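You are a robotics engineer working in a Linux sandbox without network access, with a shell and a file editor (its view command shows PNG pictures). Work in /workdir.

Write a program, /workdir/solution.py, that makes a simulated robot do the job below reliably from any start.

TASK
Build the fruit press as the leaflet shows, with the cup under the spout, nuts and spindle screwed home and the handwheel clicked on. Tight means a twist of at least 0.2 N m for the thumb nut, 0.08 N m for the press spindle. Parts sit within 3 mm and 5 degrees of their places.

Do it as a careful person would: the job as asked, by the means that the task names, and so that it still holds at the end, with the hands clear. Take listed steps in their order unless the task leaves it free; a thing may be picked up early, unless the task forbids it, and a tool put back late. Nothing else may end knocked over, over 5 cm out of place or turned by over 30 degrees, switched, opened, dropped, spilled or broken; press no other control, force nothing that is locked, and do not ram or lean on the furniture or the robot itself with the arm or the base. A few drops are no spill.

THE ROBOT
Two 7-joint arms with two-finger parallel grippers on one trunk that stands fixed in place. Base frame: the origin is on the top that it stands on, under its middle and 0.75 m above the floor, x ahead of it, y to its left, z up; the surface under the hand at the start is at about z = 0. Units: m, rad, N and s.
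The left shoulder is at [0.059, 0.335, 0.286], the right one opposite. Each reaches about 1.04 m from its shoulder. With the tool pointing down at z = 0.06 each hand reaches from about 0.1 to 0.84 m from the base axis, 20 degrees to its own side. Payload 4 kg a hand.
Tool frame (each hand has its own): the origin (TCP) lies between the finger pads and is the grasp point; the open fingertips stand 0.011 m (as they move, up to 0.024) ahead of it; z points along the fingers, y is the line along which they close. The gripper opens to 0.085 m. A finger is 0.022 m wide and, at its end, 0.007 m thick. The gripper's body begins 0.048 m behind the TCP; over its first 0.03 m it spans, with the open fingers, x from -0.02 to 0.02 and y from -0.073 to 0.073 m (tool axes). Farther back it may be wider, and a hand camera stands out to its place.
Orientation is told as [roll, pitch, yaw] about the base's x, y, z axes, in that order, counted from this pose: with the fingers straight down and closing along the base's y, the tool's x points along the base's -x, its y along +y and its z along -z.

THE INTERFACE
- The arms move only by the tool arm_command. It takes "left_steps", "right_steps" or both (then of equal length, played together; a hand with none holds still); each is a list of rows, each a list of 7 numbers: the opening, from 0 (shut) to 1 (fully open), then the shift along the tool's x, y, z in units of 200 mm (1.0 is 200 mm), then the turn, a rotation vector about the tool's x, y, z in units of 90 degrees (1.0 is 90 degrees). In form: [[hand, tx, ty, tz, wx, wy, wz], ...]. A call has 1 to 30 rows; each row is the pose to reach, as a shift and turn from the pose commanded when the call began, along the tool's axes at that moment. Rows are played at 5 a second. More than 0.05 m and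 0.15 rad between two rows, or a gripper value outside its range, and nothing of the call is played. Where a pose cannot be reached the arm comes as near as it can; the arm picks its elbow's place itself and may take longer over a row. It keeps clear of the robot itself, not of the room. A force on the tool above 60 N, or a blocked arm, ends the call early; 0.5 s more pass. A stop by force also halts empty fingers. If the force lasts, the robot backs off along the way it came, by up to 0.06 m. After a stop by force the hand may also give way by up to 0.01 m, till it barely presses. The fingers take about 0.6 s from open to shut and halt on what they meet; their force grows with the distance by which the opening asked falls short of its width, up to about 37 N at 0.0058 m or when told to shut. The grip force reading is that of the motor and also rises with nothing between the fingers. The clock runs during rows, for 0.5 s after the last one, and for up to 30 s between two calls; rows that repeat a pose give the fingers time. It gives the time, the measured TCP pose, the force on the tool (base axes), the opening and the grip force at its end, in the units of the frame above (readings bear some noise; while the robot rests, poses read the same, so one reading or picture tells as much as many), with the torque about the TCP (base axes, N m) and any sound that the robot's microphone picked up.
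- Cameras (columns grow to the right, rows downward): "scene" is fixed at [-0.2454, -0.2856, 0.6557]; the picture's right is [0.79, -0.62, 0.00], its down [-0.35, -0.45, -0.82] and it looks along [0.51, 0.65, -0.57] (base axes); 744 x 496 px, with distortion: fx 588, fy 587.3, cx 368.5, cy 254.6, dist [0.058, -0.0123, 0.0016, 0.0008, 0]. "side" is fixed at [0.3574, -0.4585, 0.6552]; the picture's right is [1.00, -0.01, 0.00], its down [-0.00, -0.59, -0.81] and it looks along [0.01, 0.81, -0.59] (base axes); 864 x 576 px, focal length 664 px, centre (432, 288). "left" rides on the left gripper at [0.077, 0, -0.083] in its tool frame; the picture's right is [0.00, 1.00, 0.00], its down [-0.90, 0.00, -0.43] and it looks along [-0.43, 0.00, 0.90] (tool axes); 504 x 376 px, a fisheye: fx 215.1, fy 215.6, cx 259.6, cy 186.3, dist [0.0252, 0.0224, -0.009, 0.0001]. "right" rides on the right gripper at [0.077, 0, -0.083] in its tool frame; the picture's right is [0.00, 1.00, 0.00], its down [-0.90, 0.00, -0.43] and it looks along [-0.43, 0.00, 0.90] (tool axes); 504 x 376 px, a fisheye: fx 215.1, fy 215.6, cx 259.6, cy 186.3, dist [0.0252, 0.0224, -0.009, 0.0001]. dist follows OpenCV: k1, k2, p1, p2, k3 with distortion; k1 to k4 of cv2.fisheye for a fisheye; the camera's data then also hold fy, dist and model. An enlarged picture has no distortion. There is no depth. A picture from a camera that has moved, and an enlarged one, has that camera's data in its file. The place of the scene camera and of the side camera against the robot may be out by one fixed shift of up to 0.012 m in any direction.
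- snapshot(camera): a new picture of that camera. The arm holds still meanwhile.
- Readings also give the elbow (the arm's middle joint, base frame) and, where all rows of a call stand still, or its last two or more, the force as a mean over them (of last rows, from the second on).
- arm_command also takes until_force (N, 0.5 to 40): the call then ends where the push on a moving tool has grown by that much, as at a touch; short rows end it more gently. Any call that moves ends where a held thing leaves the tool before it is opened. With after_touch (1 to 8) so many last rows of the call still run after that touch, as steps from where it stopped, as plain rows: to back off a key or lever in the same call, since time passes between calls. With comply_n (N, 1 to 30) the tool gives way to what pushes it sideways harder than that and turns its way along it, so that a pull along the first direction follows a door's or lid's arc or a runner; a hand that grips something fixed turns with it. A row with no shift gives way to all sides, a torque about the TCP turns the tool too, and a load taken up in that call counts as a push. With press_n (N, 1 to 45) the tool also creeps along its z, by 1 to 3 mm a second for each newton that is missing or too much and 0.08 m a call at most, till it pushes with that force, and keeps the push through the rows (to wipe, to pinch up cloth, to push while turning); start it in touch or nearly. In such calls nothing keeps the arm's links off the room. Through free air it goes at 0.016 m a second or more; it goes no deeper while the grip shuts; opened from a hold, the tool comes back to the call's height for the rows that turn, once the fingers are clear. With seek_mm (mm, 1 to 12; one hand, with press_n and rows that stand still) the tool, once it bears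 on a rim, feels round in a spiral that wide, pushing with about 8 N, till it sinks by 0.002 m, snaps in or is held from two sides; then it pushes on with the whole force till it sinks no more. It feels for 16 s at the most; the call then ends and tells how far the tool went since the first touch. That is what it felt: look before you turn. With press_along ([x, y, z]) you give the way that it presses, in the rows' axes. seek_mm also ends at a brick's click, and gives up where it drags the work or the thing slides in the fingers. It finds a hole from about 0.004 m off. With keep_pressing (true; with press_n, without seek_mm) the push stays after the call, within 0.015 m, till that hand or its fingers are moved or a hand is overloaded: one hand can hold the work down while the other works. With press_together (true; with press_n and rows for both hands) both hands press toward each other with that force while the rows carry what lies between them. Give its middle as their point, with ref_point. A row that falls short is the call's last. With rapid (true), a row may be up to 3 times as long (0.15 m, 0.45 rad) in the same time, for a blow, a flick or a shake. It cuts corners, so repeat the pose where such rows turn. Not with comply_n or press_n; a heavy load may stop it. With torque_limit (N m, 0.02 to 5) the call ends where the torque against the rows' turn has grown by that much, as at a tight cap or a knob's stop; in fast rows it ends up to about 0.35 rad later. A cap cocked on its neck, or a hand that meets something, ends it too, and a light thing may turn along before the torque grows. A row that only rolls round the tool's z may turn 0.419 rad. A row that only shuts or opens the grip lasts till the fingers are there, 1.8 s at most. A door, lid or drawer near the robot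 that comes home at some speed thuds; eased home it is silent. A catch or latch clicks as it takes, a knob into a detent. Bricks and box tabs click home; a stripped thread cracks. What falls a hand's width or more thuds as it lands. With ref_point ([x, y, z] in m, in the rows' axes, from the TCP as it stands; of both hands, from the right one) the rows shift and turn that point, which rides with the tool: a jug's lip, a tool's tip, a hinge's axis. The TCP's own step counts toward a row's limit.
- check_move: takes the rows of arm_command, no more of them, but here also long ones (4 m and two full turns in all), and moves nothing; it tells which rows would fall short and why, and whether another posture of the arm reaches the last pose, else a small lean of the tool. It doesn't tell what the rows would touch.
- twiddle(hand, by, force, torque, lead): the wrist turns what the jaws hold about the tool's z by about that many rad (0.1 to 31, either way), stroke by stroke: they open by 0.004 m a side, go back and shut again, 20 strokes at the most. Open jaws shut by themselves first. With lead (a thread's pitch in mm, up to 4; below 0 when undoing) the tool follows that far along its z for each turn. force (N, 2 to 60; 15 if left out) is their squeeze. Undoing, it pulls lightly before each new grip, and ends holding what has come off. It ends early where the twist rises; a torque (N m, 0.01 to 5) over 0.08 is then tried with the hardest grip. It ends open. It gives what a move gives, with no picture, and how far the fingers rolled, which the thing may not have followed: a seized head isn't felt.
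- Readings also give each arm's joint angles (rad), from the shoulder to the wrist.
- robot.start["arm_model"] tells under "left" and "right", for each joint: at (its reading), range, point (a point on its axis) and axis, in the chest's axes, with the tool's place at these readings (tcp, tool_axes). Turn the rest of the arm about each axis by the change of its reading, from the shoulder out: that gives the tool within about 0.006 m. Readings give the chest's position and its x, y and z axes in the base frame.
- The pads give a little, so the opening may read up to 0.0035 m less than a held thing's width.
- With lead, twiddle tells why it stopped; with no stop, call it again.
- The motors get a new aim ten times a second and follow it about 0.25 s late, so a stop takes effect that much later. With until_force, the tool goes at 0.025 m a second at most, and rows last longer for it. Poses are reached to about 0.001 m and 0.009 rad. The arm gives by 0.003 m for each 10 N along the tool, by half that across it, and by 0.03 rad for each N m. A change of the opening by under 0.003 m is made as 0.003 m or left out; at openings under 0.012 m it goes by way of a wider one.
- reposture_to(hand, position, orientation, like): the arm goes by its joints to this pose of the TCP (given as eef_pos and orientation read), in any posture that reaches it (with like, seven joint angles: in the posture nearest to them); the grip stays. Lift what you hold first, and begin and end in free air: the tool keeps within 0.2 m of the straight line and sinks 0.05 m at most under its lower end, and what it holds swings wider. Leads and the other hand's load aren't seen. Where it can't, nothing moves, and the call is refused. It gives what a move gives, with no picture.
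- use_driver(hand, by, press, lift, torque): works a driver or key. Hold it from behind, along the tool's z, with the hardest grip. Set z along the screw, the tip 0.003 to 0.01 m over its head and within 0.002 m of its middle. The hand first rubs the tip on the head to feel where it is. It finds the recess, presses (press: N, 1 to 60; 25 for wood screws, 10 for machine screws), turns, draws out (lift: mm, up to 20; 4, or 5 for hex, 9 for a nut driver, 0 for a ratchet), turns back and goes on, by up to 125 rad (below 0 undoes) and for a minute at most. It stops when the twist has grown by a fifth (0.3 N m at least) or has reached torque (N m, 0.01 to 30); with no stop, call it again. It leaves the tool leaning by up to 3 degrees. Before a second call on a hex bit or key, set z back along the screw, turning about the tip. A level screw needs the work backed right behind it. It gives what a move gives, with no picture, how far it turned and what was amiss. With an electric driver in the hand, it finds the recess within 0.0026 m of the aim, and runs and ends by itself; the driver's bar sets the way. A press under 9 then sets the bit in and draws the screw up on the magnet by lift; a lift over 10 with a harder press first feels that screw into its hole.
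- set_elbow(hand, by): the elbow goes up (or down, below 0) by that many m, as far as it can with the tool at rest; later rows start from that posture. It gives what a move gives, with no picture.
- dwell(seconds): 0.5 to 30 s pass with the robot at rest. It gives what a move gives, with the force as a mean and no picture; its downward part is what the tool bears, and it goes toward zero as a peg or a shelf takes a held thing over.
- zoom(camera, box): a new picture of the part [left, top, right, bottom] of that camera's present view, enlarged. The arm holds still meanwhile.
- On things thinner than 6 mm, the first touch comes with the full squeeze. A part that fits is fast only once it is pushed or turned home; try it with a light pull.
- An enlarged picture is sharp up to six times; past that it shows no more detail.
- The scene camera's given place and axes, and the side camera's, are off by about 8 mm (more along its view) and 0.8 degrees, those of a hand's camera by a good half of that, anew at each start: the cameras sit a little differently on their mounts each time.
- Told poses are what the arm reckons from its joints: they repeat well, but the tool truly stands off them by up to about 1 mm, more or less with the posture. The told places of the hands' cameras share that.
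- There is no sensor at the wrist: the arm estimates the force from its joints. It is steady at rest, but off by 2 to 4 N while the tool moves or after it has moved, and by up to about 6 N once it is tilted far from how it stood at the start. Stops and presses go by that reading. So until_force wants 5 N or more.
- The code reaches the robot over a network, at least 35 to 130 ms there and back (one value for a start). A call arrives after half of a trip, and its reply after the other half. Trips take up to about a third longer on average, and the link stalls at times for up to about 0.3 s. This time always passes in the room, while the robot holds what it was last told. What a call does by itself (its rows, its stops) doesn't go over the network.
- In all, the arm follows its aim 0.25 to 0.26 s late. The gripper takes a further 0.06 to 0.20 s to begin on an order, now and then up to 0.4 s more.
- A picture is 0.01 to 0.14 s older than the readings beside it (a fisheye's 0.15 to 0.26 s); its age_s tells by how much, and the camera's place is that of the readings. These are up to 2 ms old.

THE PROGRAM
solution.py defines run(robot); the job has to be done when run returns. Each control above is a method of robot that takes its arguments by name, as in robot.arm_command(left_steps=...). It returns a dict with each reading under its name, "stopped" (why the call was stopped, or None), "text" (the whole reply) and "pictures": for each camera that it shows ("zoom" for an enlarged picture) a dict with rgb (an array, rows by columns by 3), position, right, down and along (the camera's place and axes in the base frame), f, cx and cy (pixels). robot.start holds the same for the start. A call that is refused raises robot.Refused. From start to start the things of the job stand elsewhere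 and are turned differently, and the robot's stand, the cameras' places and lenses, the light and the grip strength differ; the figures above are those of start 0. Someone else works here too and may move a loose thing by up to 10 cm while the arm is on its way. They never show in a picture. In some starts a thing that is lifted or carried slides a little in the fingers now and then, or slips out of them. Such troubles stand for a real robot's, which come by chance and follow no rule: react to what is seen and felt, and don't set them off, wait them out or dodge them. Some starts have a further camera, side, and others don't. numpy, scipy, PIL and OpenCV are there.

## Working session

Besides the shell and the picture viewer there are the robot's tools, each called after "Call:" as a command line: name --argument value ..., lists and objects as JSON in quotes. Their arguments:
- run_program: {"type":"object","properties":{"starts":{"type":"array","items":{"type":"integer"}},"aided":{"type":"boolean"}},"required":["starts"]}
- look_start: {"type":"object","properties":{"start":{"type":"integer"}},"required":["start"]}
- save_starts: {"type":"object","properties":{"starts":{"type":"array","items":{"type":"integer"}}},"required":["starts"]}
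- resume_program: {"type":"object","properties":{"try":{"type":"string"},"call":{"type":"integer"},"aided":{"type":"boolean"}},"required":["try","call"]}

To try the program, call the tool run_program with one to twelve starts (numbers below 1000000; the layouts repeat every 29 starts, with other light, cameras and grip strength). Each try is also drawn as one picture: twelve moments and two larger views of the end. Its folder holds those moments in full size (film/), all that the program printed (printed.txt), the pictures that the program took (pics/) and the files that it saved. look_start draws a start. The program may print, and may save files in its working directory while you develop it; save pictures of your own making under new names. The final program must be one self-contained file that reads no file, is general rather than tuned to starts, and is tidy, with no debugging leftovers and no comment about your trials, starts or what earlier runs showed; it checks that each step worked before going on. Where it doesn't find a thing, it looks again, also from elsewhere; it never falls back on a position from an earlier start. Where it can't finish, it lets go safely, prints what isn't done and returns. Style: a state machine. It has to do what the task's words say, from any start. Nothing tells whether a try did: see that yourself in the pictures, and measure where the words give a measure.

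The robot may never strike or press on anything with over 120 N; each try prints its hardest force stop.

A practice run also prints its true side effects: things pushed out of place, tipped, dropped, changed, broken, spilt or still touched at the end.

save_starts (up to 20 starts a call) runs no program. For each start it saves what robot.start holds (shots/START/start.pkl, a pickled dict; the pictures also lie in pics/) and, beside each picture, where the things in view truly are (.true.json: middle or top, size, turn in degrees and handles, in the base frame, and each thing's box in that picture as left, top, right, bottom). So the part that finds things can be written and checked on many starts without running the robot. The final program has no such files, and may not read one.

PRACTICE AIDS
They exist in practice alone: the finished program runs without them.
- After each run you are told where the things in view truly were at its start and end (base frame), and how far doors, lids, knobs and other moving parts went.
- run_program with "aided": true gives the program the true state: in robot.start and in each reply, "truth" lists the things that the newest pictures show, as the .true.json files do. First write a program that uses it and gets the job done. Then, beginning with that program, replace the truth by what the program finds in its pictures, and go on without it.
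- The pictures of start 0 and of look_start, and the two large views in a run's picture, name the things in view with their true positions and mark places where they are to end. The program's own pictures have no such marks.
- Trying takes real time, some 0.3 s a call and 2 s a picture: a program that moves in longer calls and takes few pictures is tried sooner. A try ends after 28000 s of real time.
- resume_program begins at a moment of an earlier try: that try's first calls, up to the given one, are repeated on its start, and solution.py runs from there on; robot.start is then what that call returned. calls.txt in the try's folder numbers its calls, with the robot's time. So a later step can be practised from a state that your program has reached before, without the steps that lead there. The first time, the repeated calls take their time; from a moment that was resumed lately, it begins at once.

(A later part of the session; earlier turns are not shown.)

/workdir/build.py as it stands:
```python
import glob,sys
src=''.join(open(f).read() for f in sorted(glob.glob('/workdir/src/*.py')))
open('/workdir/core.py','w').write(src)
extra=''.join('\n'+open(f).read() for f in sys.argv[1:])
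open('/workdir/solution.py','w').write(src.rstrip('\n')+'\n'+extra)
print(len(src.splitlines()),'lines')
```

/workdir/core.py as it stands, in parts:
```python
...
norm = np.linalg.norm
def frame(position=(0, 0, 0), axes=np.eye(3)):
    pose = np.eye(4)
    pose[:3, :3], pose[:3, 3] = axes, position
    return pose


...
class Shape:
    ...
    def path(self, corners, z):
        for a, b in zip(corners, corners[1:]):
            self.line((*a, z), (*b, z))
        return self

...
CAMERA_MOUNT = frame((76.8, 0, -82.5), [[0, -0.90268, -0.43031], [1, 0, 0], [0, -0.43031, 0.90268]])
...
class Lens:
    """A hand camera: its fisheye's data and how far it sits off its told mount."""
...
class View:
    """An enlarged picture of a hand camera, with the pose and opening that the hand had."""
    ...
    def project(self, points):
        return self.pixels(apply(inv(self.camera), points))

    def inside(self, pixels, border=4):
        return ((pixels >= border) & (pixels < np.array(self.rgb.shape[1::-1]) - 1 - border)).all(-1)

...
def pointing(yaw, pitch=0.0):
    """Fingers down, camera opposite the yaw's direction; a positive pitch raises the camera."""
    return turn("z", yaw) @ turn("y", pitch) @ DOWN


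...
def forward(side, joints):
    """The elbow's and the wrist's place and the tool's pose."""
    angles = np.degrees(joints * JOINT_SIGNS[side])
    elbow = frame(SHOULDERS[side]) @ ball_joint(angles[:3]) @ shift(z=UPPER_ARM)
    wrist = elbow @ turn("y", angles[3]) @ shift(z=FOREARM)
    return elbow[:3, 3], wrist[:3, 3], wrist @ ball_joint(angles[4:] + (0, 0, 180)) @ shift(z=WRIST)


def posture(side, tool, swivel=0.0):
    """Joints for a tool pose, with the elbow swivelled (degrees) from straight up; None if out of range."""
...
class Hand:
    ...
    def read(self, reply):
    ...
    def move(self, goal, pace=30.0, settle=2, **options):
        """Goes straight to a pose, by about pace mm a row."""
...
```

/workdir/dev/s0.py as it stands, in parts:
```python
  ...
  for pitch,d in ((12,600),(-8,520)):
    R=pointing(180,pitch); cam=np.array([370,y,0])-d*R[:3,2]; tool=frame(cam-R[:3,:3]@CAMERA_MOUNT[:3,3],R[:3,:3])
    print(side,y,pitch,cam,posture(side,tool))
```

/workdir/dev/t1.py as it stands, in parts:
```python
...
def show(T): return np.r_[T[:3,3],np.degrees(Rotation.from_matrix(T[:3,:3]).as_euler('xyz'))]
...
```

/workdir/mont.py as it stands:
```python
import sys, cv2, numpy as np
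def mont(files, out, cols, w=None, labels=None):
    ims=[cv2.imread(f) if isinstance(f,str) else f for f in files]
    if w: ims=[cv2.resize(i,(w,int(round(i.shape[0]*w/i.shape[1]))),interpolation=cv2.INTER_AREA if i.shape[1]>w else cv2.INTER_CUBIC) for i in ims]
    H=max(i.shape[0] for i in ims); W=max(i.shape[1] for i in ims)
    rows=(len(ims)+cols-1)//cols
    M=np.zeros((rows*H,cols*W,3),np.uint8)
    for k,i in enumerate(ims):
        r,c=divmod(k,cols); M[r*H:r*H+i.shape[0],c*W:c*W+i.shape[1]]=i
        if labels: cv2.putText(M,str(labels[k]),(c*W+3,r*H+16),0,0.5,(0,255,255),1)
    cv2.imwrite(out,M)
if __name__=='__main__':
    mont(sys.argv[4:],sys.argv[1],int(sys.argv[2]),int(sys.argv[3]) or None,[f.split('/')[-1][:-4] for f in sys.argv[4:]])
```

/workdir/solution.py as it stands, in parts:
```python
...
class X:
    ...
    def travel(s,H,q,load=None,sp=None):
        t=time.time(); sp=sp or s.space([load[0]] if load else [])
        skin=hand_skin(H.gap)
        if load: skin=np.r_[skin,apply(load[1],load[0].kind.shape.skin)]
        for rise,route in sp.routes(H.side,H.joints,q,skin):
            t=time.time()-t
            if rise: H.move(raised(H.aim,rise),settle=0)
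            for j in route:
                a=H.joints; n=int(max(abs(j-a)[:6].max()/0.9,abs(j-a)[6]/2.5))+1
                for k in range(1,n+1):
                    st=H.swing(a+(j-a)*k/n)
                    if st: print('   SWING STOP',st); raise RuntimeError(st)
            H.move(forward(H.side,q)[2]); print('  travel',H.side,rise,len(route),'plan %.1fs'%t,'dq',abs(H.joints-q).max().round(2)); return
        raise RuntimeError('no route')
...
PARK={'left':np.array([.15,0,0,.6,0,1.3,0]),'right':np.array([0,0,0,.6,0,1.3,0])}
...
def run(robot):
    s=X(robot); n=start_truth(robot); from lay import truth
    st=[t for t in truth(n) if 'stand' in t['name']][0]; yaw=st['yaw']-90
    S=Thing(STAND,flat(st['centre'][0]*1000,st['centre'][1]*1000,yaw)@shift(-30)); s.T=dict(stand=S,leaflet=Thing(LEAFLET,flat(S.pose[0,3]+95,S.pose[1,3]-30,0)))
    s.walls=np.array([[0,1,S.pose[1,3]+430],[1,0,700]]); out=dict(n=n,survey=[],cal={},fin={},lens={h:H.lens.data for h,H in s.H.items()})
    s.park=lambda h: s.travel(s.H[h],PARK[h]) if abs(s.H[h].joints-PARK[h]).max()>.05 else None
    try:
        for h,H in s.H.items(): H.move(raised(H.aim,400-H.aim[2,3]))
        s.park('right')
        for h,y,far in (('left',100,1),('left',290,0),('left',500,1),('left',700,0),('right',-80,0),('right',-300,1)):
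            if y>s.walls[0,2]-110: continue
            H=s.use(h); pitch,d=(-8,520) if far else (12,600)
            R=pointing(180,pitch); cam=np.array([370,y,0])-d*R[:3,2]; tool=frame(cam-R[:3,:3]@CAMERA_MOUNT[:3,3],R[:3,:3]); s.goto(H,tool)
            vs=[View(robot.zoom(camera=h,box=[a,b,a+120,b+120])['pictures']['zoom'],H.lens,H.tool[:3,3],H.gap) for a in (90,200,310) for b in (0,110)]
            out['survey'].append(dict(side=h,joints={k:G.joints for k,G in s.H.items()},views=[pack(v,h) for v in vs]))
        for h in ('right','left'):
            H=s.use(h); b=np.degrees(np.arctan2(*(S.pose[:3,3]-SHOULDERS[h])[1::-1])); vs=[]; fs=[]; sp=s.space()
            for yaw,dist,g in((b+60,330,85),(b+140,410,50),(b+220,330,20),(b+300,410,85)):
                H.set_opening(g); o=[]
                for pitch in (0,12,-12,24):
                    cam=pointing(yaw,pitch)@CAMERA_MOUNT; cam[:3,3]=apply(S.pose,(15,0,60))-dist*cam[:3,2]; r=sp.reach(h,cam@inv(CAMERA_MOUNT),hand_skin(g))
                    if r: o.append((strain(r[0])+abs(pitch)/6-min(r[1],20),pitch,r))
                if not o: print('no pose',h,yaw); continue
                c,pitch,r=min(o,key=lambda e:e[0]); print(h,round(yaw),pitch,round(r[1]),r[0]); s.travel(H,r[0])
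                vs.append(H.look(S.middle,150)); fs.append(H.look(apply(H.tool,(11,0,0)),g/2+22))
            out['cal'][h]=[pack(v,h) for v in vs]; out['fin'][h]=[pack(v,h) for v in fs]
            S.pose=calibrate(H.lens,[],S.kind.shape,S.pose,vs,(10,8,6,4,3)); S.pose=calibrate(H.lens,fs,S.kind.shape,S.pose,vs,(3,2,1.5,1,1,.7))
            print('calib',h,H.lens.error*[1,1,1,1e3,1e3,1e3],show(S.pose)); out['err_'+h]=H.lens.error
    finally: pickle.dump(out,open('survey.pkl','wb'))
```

Call:
run_program --starts '[3,8,11,12]' --aided true

```text
start 3: the program ran to its end; ended at 135 s after 95 calls; force stops 0; side effects: none; picture: runs/023_start3/film.png
truly, at the start (base frame, m): press stand middle [0.326, -0.008, 0.101], turned -90.0 degrees; juice cup middle [0.248, 0.326, 0.02], turned -77.0 degrees; juice pan middle [0.365, 0.179, 0.012], turned -95.0 degrees; oak stave middle [0.198, -0.253, 0.047], turned -80.0 degrees; oak stave middle [0.21, -0.324, 0.047], turned -80.0 degrees; oak stave middle [0.237, -0.246, 0.047], turned -80.0 degrees; oak stave middle [0.25, -0.317, 0.047], turned -80.0 degrees; oak stave middle [0.276, -0.239, 0.047], turned -80.0 degrees; oak stave middle [0.289, -0.31, 0.047], turned -80.0 degrees; basket hoop middle [0.038, 0.121, 0.008], turned -95.0 degrees; press plunger middle [0.083, -0.183, 0.039], turned 32.0 degrees; press yoke middle [0.185, -0.048, 0.01], turned -89.0 degrees; thumb nut middle [0.112, -0.002, 0.008], turned 72.0 degrees; thumb nut middle [0.1, -0.066, 0.008], turned 36.0 degrees; press spindle middle [0.379, -0.359, 0.014], turned -6.0 degrees; handwheel middle [0.451, -0.254, 0.009], turned -5.0 degrees
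truly, at the end (base frame, m): press stand middle [0.326, -0.008, 0.101], turned -90.0 degrees; juice cup middle [0.248, 0.326, 0.02], turned -77.0 degrees; juice pan middle [0.365, 0.179, 0.012], turned -95.0 degrees; oak stave middle [0.198, -0.253, 0.047], turned -80.0 degrees; oak stave middle [0.21, -0.324, 0.047], turned -80.0 degrees; oak stave middle [0.237, -0.246, 0.047], turned -80.0 degrees; oak stave middle [0.25, -0.317, 0.047], turned -80.0 degrees; oak stave middle [0.276, -0.239, 0.047], turned -80.0 degrees; oak stave middle [0.289, -0.31, 0.047], turned -80.0 degrees; basket hoop middle [0.038, 0.121, 0.008], turned -95.0 degrees; press plunger middle [0.083, -0.183, 0.039], turned 32.0 degrees; press yoke middle [0.185, -0.048, 0.01], turned -89.0 degrees; thumb nut middle [0.112, -0.002, 0.008], turned 72.0 degrees; thumb nut middle [0.1, -0.066, 0.008], turned 36.0 degrees; press spindle middle [0.379, -0.359, 0.014], turned -6.0 degrees; handwheel middle [0.451, -0.254, 0.009], turned -5.0 degrees
  travel right 0 1 plan 0.9s dq 0.2
  travel right 0 1 plan 0.3s dq 0.2
  travel left 0 1 plan 0.1s dq 0.02
  travel right 0 1 plan 0.2s dq 0.2
  travel left 0 2 plan 0.2s dq 0.02
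  travel left 50 1 plan 0.3s dq 0.07
  travel right 0 1 plan 0.1s dq 0.08
  travel left 0 1 plan 0.1s dq 0.07
  travel right 0 1 plan 0.1s dq 0.02
  travel left 0 1 plan 0.2s dq 0.07
right 107 0 29 [ 0.71  0.25 -0.    1.68  0.    1.22 -1.98]
  travel right 0 1 plan 0.3s dq 0.03
right 187 0 29 [ 0.72  0.47 -0.    1.11  0.    1.56 -0.59]
  travel right 0 1 plan 0.2s dq 0.03
right 267 0 29 [ 0.94  0.43 -0.    1.4  -0.    1.3   0.59]
  travel right 0 1 plan 0.3s dq 0.04
right 347 0 29 [ 1.08  0.19 -0.    1.52 -0.    1.44  1.84]
  travel right 0 1 plan 0.2s dq 0.05
calib right [ -2.5   -0.39  -0.98   3.72  -6.72 -10.49] [356.23  -8.16  -0.56  -0.13  -0.06 179.61]
  travel right 0 1 plan 0.3s dq 0.3
left 11 0 29 [ 1.02  0.28  0.    1.63 -0.    1.23  1.93]
  travel left 0 1 plan 0.3s dq 0.03
left 91 0 29 [ 1.    0.51  0.    1.04 -0.    1.59  0.55]
  travel left 0 1 plan 0.4s dq 0.01
left 171 0 29 [ 0.79  0.46  0.    1.37  0.    1.32 -0.64]
  travel left 0 1 plan 0.3s dq 0.01
left 251 0 29 [ 0.66  0.2   0.    1.5   0.    1.44 -1.9 ]
  travel left 0 1 plan 0.3s dq 0.05
calib left [-1.67  3.33 11.42  2.57  1.45  1.62] [356.01  -8.52  -0.9   -0.07   0.02 179.59]

start 8: the program ran to its end; ended at 145 s after 103 calls; force stops 0; side effects: none; picture: runs/023_start8/film.png
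truly, at the start (base frame, m): press stand middle [0.394, 0.22, 0.101], turned -93.0 degrees; juice cup middle [0.107, 0.473, 0.02], turned -171.0 degrees; juice pan middle [0.4, 0.428, 0.012], turned 9.0 degrees; oak stave middle [0.255, 0.004, 0.047], turned -97.0 degrees; oak stave middle [0.247, -0.068, 0.047], turned -97.0 degrees; oak stave middle [0.295, -0.001, 0.047], turned -97.0 degrees; oak stave middle [0.286, -0.072, 0.047], turned -97.0 degrees; oak stave middle [0.335, -0.005, 0.047], turned -97.0 degrees; oak stave middle [0.326, -0.077, 0.047], turned -97.0 degrees; basket hoop middle [0.408, 0.603, 0.008], turned 80.0 degrees; press plunger middle [0.426, 0.025, 0.039], turned -81.0 degrees; press yoke middle [0.111, 0.173, 0.01], turned -97.0 degrees; thumb nut middle [0.227, 0.156, 0.008], turned 4.0 degrees; thumb nut middle [0.247, 0.425, 0.008], turned -171.0 degrees; press spindle middle [0.482, -0.157, 0.014], turned 172.0 degrees; handwheel middle [0.562, -0.083, 0.009], turned -70.0 degrees
truly, at the end (base frame, m): press stand middle [0.394, 0.22, 0.101], turned -93.0 degrees; juice cup middle [0.107, 0.473, 0.02], turned -171.0 degrees; juice pan middle [0.4, 0.428, 0.012], turned 9.0 degrees; oak stave middle [0.255, 0.004, 0.047], turned -97.0 degrees; oak stave middle [0.247, -0.068, 0.047], turned -97.0 degrees; oak stave middle [0.295, -0.001, 0.047], turned -97.0 degrees; oak stave middle [0.286, -0.072, 0.047], turned -97.0 degrees; oak stave middle [0.335, -0.005, 0.047], turned -97.0 degrees; oak stave middle [0.326, -0.077, 0.047], turned -97.0 degrees; basket hoop middle [0.408, 0.603, 0.008], turned 80.0 degrees; press plunger middle [0.426, 0.025, 0.039], turned -81.0 degrees; press yoke middle [0.111, 0.173, 0.01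], turned -97.0 degrees; thumb nut middle [0.227, 0.156, 0.008], turned 4.0 degrees; thumb nut middle [0.247, 0.425, 0.008], turned -171.0 degrees; press spindle middle [0.482, -0.157, 0.014], turned 172.0 degrees; handwheel middle [0.562, -0.083, 0.009], turned -70.0 degrees
  travel right 0 1 plan 0.4s dq 0.18
  travel right 0 1 plan 0.3s dq 0.18
  travel left 0 1 plan 0.1s dq 0.03
  travel right 0 1 plan 0.2s dq 0.18
  travel left 0 1 plan 0.1s dq 0.03
  travel right 0 1 plan 0.2s dq 0.18
  travel left 0 1 plan 0.1s dq 0.07
  travel left 0 1 plan 0.2s dq 0.17
  travel right 0 1 plan 0.1s dq 0.1
  travel left 0 1 plan 0.3s dq 0.17
  travel right 0 1 plan 0.1s dq 0.08
  travel left 0 1 plan 0.2s dq 0.17
right 116 0 29 [ 0.91  0.81 -0.    0.73  0.    1.6  -2.02]
  travel right 0 1 plan 0.3s dq 0.01
right 196 24 29 [ 1.19  0.58 -0.    0.96  0.33  1.34 -0.94]
  travel right 0 1 plan 0.3s dq 0.01
right 276 12 29 [ 0.96  0.8  -0.    0.75 -0.14  1.44  0.73]
  travel right 0 1 plan 0.5s dq 0.04
right 356 0 29 [ 1.15  0.81 -0.    0.5  -0.    1.83  1.93]
  travel right 0 1 plan 0.2s dq 0.01
calib right [ 2.23  1.13 -3.4  -6.7   0.46 -2.36] [424.02 219.54  -0.72  -0.17   0.02 177.18]
  travel right 0 1 plan 0.4s dq 0.18
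left 43 0 29 [ 0.47  0.11  0.    1.85 -0.    1.18  1.92]
  travel left 0 1 plan 0.2s dq 0.04
left 123 0 29 [ 0.45  0.32  0.    1.34 -0.    1.48  0.55]
  travel left 0 1 plan 0.3s dq 0.02
left 203 0 29 [ 0.2   0.29  0.    1.62  0.    1.23 -0.61]
  travel left 0 1 plan 0.4s dq 0.01
left 283 0 29 [ 0.04  0.04  0.    1.69  0.    1.41 -1.84]
  travel left 0 1 plan 0.2s dq 0.11
calib left [ 4.31  0.35 -3.88 -0.48  3.45  1.06] [424.09 219.25  -0.79  -0.07  -0.03 177.07]

start 11: the program ran to its end; ended at 124 s after 99 calls; force stops 0; side effects: none; picture: runs/023_start11/film.png
truly, at the start (base frame, m): press stand middle [0.38, 0.405, 0.101], turned -89.0 degrees; juice cup middle [0.391, 0.812, 0.02], turned -44.0 degrees; juice pan middle [0.388, 0.622, 0.012], turned -91.0 degrees; oak stave middle [0.249, 0.21, 0.047], turned -98.0 degrees; oak stave middle [0.239, 0.139, 0.047], turned -98.0 degrees; oak stave middle [0.289, 0.204, 0.047], turned -98.0 degrees; oak stave middle [0.278, 0.133, 0.047], turned -98.0 degrees; oak stave middle [0.329, 0.199, 0.047], turned -98.0 degrees; oak stave middle [0.318, 0.127, 0.047], turned -98.0 degrees; basket hoop middle [0.123, 0.655, 0.008], turned -40.0 degrees; press plunger middle [0.409, 0.244, 0.039], turned -96.0 degrees; press yoke middle [0.235, 0.452, 0.01], turned -85.0 degrees; thumb nut middle [0.168, 0.402, 0.008], turned -83.0 degrees; thumb nut middle [0.268, 0.587, 0.008], turned -112.0 degrees; press spindle middle [0.584, 0.117, 0.014], turned -136.0 degrees; handwheel middle [0.505, 0.189, 0.009], turned -90.0 degrees
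truly, at the end (base frame, m): press stand middle [0.38, 0.405, 0.101], turned -89.0 degrees; juice cup middle [0.391, 0.812, 0.02], turned -44.0 degrees; juice pan middle [0.388, 0.622, 0.012], turned -91.0 degrees; oak stave middle [0.249, 0.21, 0.047], turned -98.0 degrees; oak stave middle [0.239, 0.139, 0.047], turned -98.0 degrees; oak stave middle [0.289, 0.204, 0.047], turned -98.0 degrees; oak stave middle [0.278, 0.133, 0.047], turned -98.0 degrees; oak stave middle [0.329, 0.199, 0.047], turned -98.0 degrees; oak stave middle [0.318, 0.127, 0.047], turned -98.0 degrees; basket hoop middle [0.123, 0.655, 0.008], turned -40.0 degrees; press plunger middle [0.409, 0.244, 0.039], turned -96.0 degrees; press yoke middle [0.235, 0.452, 0.01], turned -85.0 degrees; thumb nut middle [0.168, 0.402, 0.008], turned -83.0 degrees; thumb nut middle [0.268, 0.587, 0.008], turned -112.0 degrees; press spindle middle [0.584, 0.117, 0.014], turned -136.0 degrees; handwheel middle [0.505, 0.189, 0.009], turned -90.0 degrees
  travel right 0 1 plan 0.4s dq 0.22
  travel right 0 1 plan 0.3s dq 0.22
  travel left 0 1 plan 0.1s dq 0.01
  travel right 0 1 plan 0.4s dq 0.22
  travel left 0 1 plan 0.0s dq 0.01
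  travel right 0 1 plan 0.2s dq 0.22
  travel left 0 1 plan 0.1s dq 0.05
  travel right 0 1 plan 0.2s dq 0.22
  travel left 0 1 plan 0.1s dq 0.04
  travel left 0 1 plan 0.4s dq 0.38
  travel right 0 1 plan 0.1s dq 0.09
  travel left 0 1 plan 0.3s dq 0.38
  travel right 0 1 plan 0.1s dq 0.04
  travel left 0 1 plan 0.2s dq 0.38
no pose right 124.55277882844648
no pose right 204.5527788284465
no pose right 284.5527788284465
no pose right 364.5527788284465
calib right [0. 0. 0. 0. 0. 0.] [ 410.    405.52    0.      0.      0.   -179.  ]
  travel right 0 1 plan 0.3s dq 0.09
left 72 0 29 [-0.04  0.06  0.    1.91  0.    1.18  1.92]
  travel left 0 1 plan 0.4s dq 0.16
left 152 0 29 [-0.07  0.27  0.    1.41 -0.    1.46  0.55]
  travel left 0 1 plan 0.4s dq 0.01
left 232 0 29 [-0.33  0.24  0.    1.68  0.    1.22 -0.58]
  travel left 0 1 plan 0.3s dq 0.02
left 312 0 29 [-0.51 -0.01  0.    1.74  0.    1.41 -1.8 ]
  travel left 0 1 plan 0.5s dq 0.13
calib left [ 0.93  5.36 -0.61 12.56 -4.63 -7.2 ] [ 409.63  405.57   -0.73   -0.14    0.06 -178.86]

start 12: the program ran to its end; ended at 134 s after 91 calls; force stops 0; side effects: none; picture: runs/023_start12/film.png
truly, at the start (base frame, m): press stand middle [0.34, 0.014, 0.101], turned -4.0 degrees; juice cup middle [0.143, 0.099, 0.02], turned 91.0 degrees; juice pan middle [0.407, 0.209, 0.012], turned -85.0 degrees; oak stave middle [0.215, -0.16, 0.047], turned -94.0 degrees; oak stave middle [0.21, -0.232, 0.047], turned -94.0 degrees; oak stave middle [0.255, -0.163, 0.047], turned -94.0 degrees; oak stave middle [0.25, -0.235, 0.047], turned -94.0 degrees; oak stave middle [0.295, -0.165, 0.047], turned -94.0 degrees; oak stave middle [0.29, -0.237, 0.047], turned -94.0 degrees; basket hoop middle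 [0.2, 0.252, 0.008], turned -177.0 degrees; press plunger middle [0.424, -0.172, 0.039], turned -170.0 degrees; press yoke middle [0.12, -0.065, 0.01], turned -102.0 degrees; thumb nut middle [0.282, 0.376, 0.008], turned -44.0 degrees; thumb nut middle [0.352, -0.323, 0.008], turned -173.0 degrees; press spindle middle [0.237, -0.311, 0.014], turned -175.0 degrees; handwheel middle [0.567, -0.36, 0.009], turned -120.0 degrees
truly, at the end (base frame, m): press stand middle [0.34, 0.014, 0.101], turned -4.0 degrees; juice cup middle [0.143, 0.099, 0.02], turned 91.0 degrees; juice pan middle [0.407, 0.209, 0.012], turned -85.0 degrees; oak stave middle [0.215, -0.16, 0.047], turned -94.0 degrees; oak stave middle [0.21, -0.232, 0.047], turned -94.0 degrees; oak stave middle [0.255, -0.163, 0.047], turned -94.0 degrees; oak stave middle [0.25, -0.235, 0.047], turned -94.0 degrees; oak stave middle [0.295, -0.165, 0.047], turned -94.0 degrees; oak stave middle [0.29, -0.237, 0.047], turned -94.0 degrees; basket hoop middle [0.2, 0.252, 0.008], turned -177.0 degrees; press plunger middle [0.424, -0.172, 0.039], turned -170.0 degrees; press yoke middle [0.12, -0.065, 0.01], turned -102.0 degrees; thumb nut middle [0.282, 0.376, 0.008], turned -44.0 degrees; thumb nut middle [0.352, -0.323, 0.008], turned -173.0 degrees; press spindle middle [0.237, -0.311, 0.014], turned -175.0 degrees; handwheel middle [0.567, -0.36, 0.009], turned -120.0 degrees
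  travel right 0 1 plan 0.6s dq 0.23
  travel right 0 1 plan 0.3s dq 0.23
  travel left 0 1 plan 0.1s dq 0.02
  travel right 0 1 plan 0.3s dq 0.23
  travel left 0 1 plan 0.1s dq 0.01
  travel left 50 1 plan 0.3s dq 0.01
  travel right 0 1 plan 0.1s dq 0.07
  travel right 0 1 plan 0.1s dq 0.07
right 113 0 29 [ 0.77  0.32 -0.    1.58  0.    1.24 -1.94]
  travel right 0 1 plan 0.3s dq 0.03
right 193 0 29 [ 0.79  0.56 -0.    0.97  0.    1.62 -0.56]
  travel right 0 1 plan 0.2s dq 0.02
right 273 0 29 [ 0.99  0.5  -0.    1.3  -0.    1.34  0.63]
  travel right 0 1 plan 0.3s dq 0.05
right 353 0 29 [ 1.11  0.24 -0.    1.45 -0.    1.45  1.9 ]
  travel right 0 1 plan 0.2s dq 0.07
calib right [ 3.69  3.61  5.7   2.76 -2.62  1.06] [342.31  43.22  -0.71   0.15   0.04 -93.88]
  travel right 0 1 plan 0.3s dq 0.17
left 15 0 29 [ 0.97  0.22  0.    1.72 -0.    1.21  1.92]
  travel left 0 1 plan 0.7s dq 0.04
left 95 0 29 [ 0.95  0.44  0.    1.16 -0.    1.54  0.55]
  travel left 0 1 plan 0.5s dq 0.02
left 175 0 29 [ 0.73  0.4   0.    1.47  0.    1.28 -0.63]
  travel left 0 1 plan 0.5s dq 0.01
left 255 0 29 [ 0.59  0.14  0.    1.58  0.    1.42 -1.89]
  travel left 0 1 plan 0.5s dq 0.05
calib left [-0.74  2.55 -4.09  2.54  2.52 -5.03] [342.84  43.9   -1.1    0.23   0.07 -93.93]
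```

```bash
cd /workdir; ls runs | tail -5
```

```text
022_start34
023_start11
023_start12
023_start3
023_start8
```

```bash
cd /workdir && python3 - <<'EOF'
s=open('x0.py').read()
s=s.replace("H.move(forward(H.side,q)[2]); print('  travel',H.side,rise,len(route),'plan %.1fs'%t,'dq',abs(H.joints-q).max().round(2)); return",
"""if norm(H.aim[:3,3]-forward(H.side,q)[2][:3,3])>5: H.move(forward(H.side,q)[2])
            return""")
open('x0.py','w').write(s)
s=open('x1.py').read()
s=s.replace("s.park=lambda h: s.travel(s.H[h],PARK[h]) if abs(s.H[h].joints-PARK[h]).max()>.05 else None","s.park=lambda h: s.travel(s.H[h],PARK[h]) if s.H[h].tool[2,3]<750 else None")
s=s.replace("print(h,round(yaw),pitch,round(r[1]),r[0]); ","").replace("print('no pose',h,yaw); ","")
open('x1.py','w').write(s)
EOF
python3 build.py x0.py x1.py; cat > dev/sv.py <<'EOF'
import sys,pickle,glob; sys.path.insert(0,'/workdir'); sys.path.insert(0,'/workdir/dev')
from core import *
from mont import mont
from lay import truth
np.set_printoptions(precision=2,suppress=True,linewidth=200)
def unpack(d,lens):
    v=View.__new__(View); v.tool,v.gap,v.focal,v.middle,v.lens=d['tool'],d['gap'],d['focal'],d['middle'],lens; v.rgb=cv2.imdecode(d['png'],1); return v
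def load(n,calibrated=True):
    f=sorted(glob.glob(f'/workdir/runs/*_start{n}/survey.pkl'))[-1]; o=pickle.load(open(f,'rb'))
    L={h:Lens(o['lens'][h],o['err_'+h].copy() if calibrated else np.zeros(6)) for h in o['lens']}
    for p in o['survey']: p['views']=[unpack(d,L[p['side']]) for d in p['views']]
    for k in ('cal','fin'): o[k]={h:[unpack(d,L[h]) for d in ds] for h,ds in o[k].items()}
    o['L']=L; return o
def ortho(v,x0=-150,x1=800,y0=-800,y1=1000,cell=1.5,z=0):
    xs=np.arange(x1,x0,-cell); ys=np.arange(y1,y0,-cell); P=np.stack([*np.meshgrid(xs,ys,indexing='ij'),np.full((len(xs),len(ys)),z)],-1)
    px=v.project(P).astype(np.float32); return cv2.remap(v.rgb,px,None,cv2.INTER_LINEAR),v.inside(px,1)
if __name__=='__main__':
    o=load(int(sys.argv[1])); ims=[]
    for p in o['survey']:
        im=0
        for v in p['views']:
            a,m=ortho(v); im=np.where(m[...,None],a,im)
        ims.append(np.uint8(im)[...,::-1].copy())
    mont(ims,'/workdir/tmp/m.png',2,None,[p['side'] for p in o['survey']])
EOF
python3 dev/sv.py 3
```

```text
839 lines
```

View /workdir/tmp/m.png

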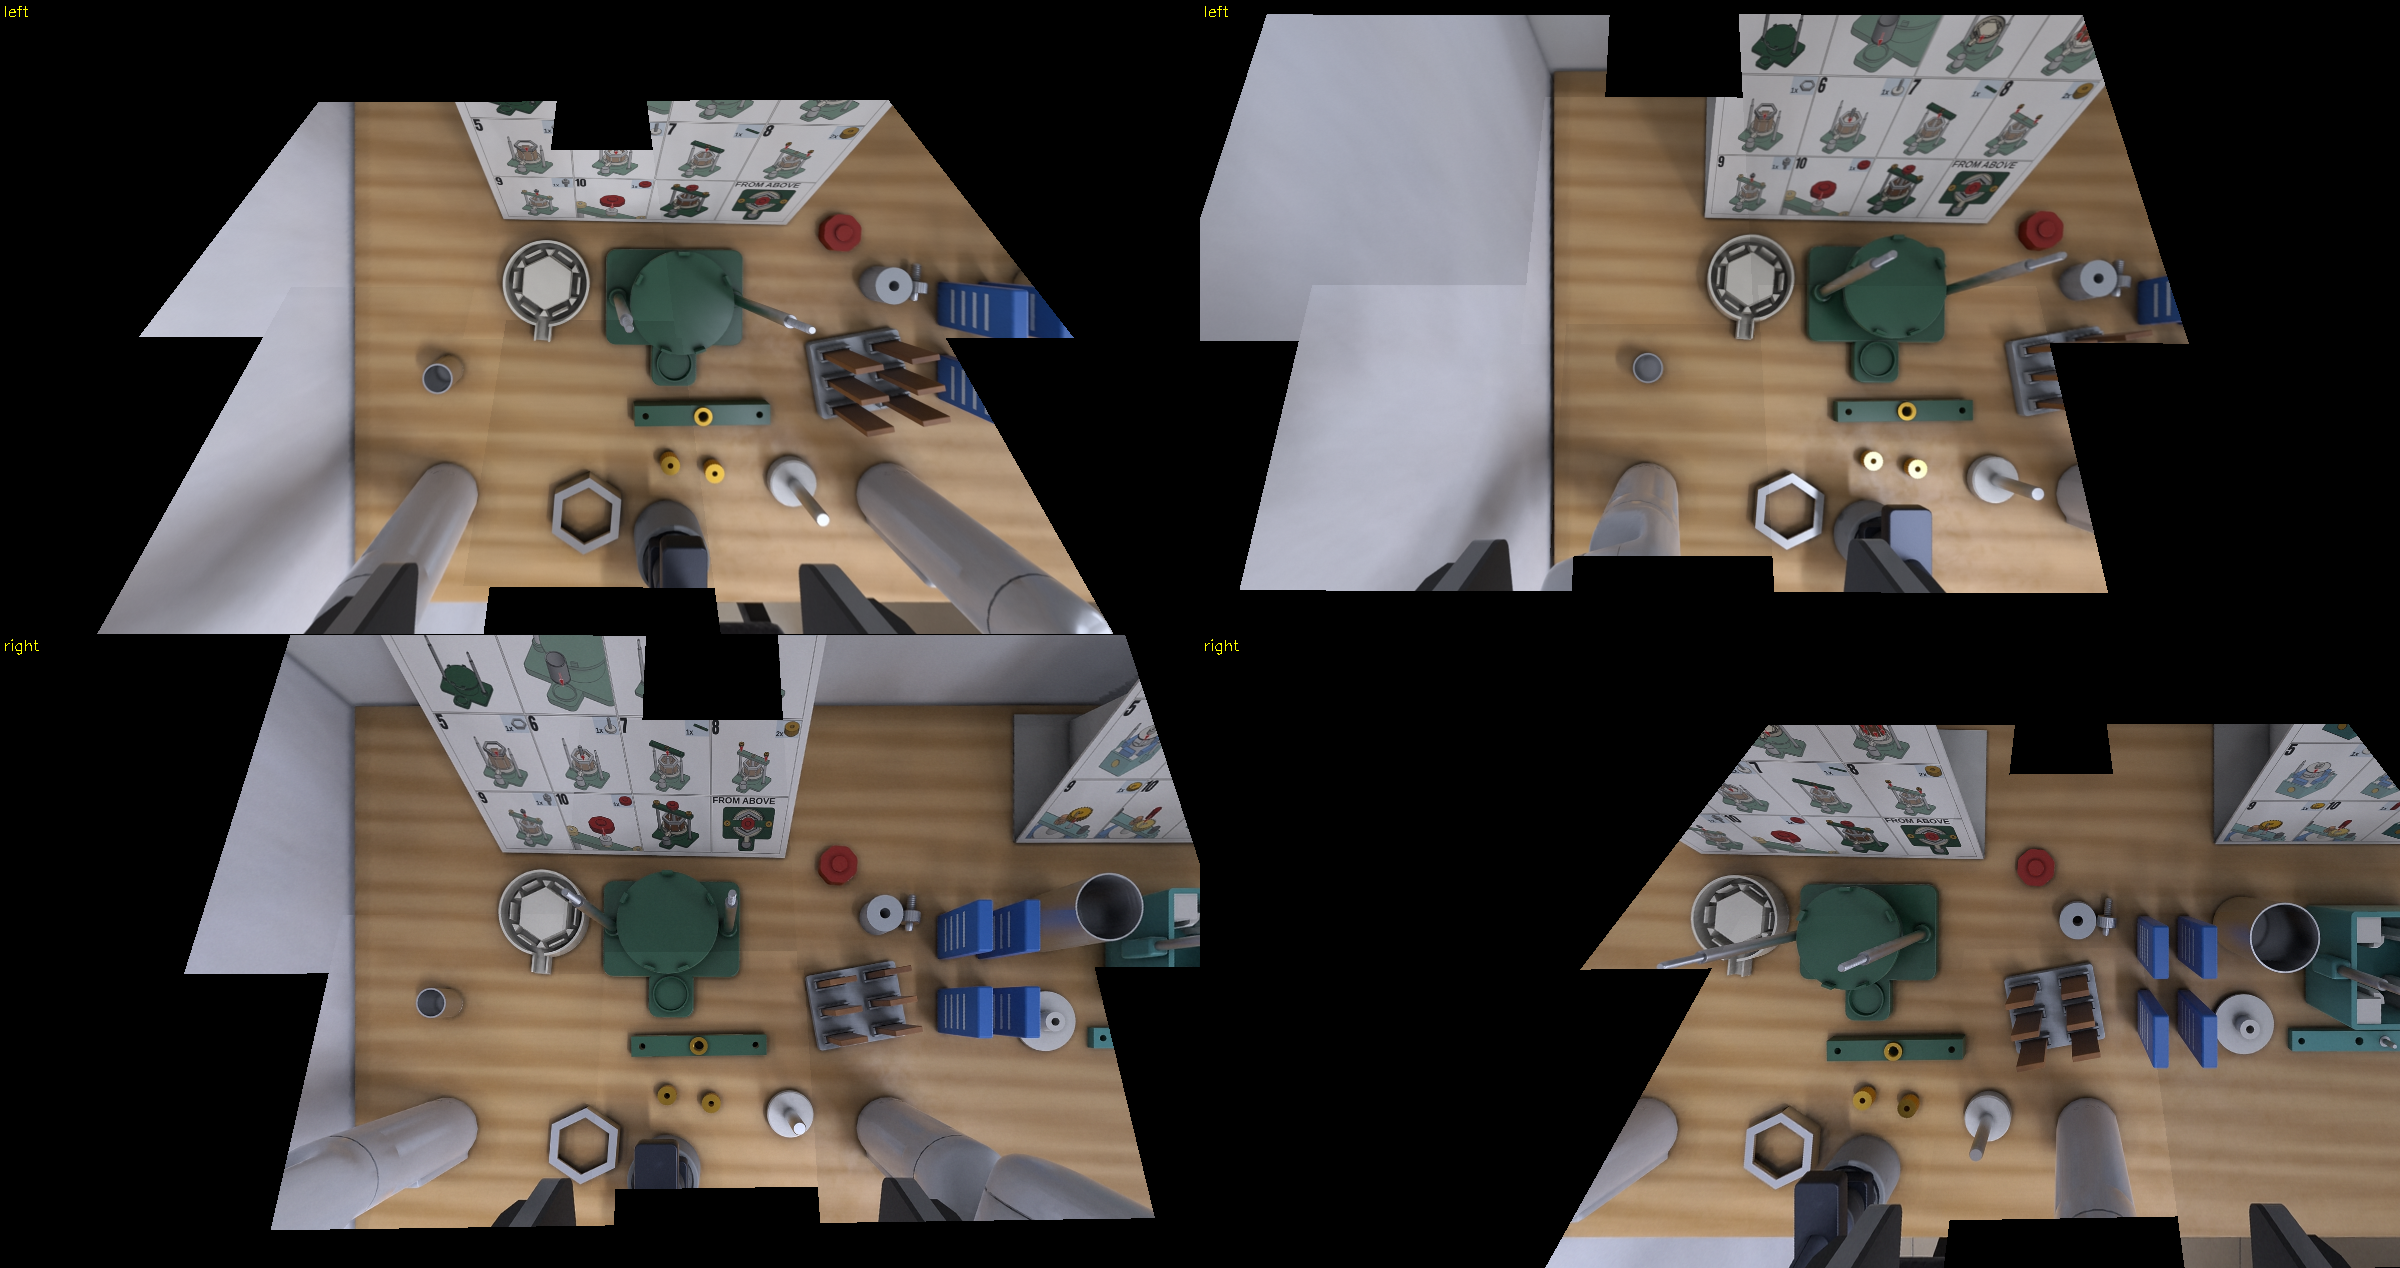

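```bash
cd /workdir && python3 - <<'EOF'
s=open('x1.py').read()
s=s.replace("pitch,d=(-8,520) if far else (12,600)","pitch,d=(0,540) if far else (18,620)").replace("np.array([370,y,0])","np.array([440,y,0])")
s=s.replace("print('calib',h,H.lens.error*[1,1,1,1e3,1e3,1e3],show(S.pose)); ","")
open('x1.py','w').write(s)
EOF
python3 build.py x0.py x1.py; python3 - <<'EOF'
import sys; sys.path.insert(0,'/workdir')
from core import *
np.set_printoptions(precision=2,suppress=True,linewidth=200)
for side,y,far in (('left',100,1),('left',290,0),('left',500,1),('left',700,0),('right',-80,0),('right',-300,1)):
    pitch,d=(0,540) if far else (18,620)
    R=pointing(180,pitch); cam=np.array([440,y,0])-d*R[:3,2]; tool=frame(cam-R[:3,:3]@CAMERA_MOUNT[:3,3],R[:3,:3])
    print(side,y,pitch,cam,posture(side,tool))
EOF
```

```text
839 lines
left 100 0 [440. 100. 540.] [ 0.65  0.18  0.    1.18  0.    1.79 -0.65]
left 290 18 [248.41 290.   589.66] [ 0.72 -0.56  0.    1.67  0.21  1.78 -0.65]
left 500 0 [440. 500. 540.] [-0.51  0.09  0.    1.28  0.    1.77  0.51]
left 700 18 [248.41 700.   589.66] [-1.45  0.16  0.    1.15 -0.32  1.78  1.37]
right -80 18 [248.41 -80.   589.66] [ 1.39 -0.12 -0.    1.44  0.31  1.76 -1.32]
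right -300 0 [ 440. -300.  540.] [ 0.1  -0.01 -0.    1.39 -0.    1.76 -0.1 ]
```

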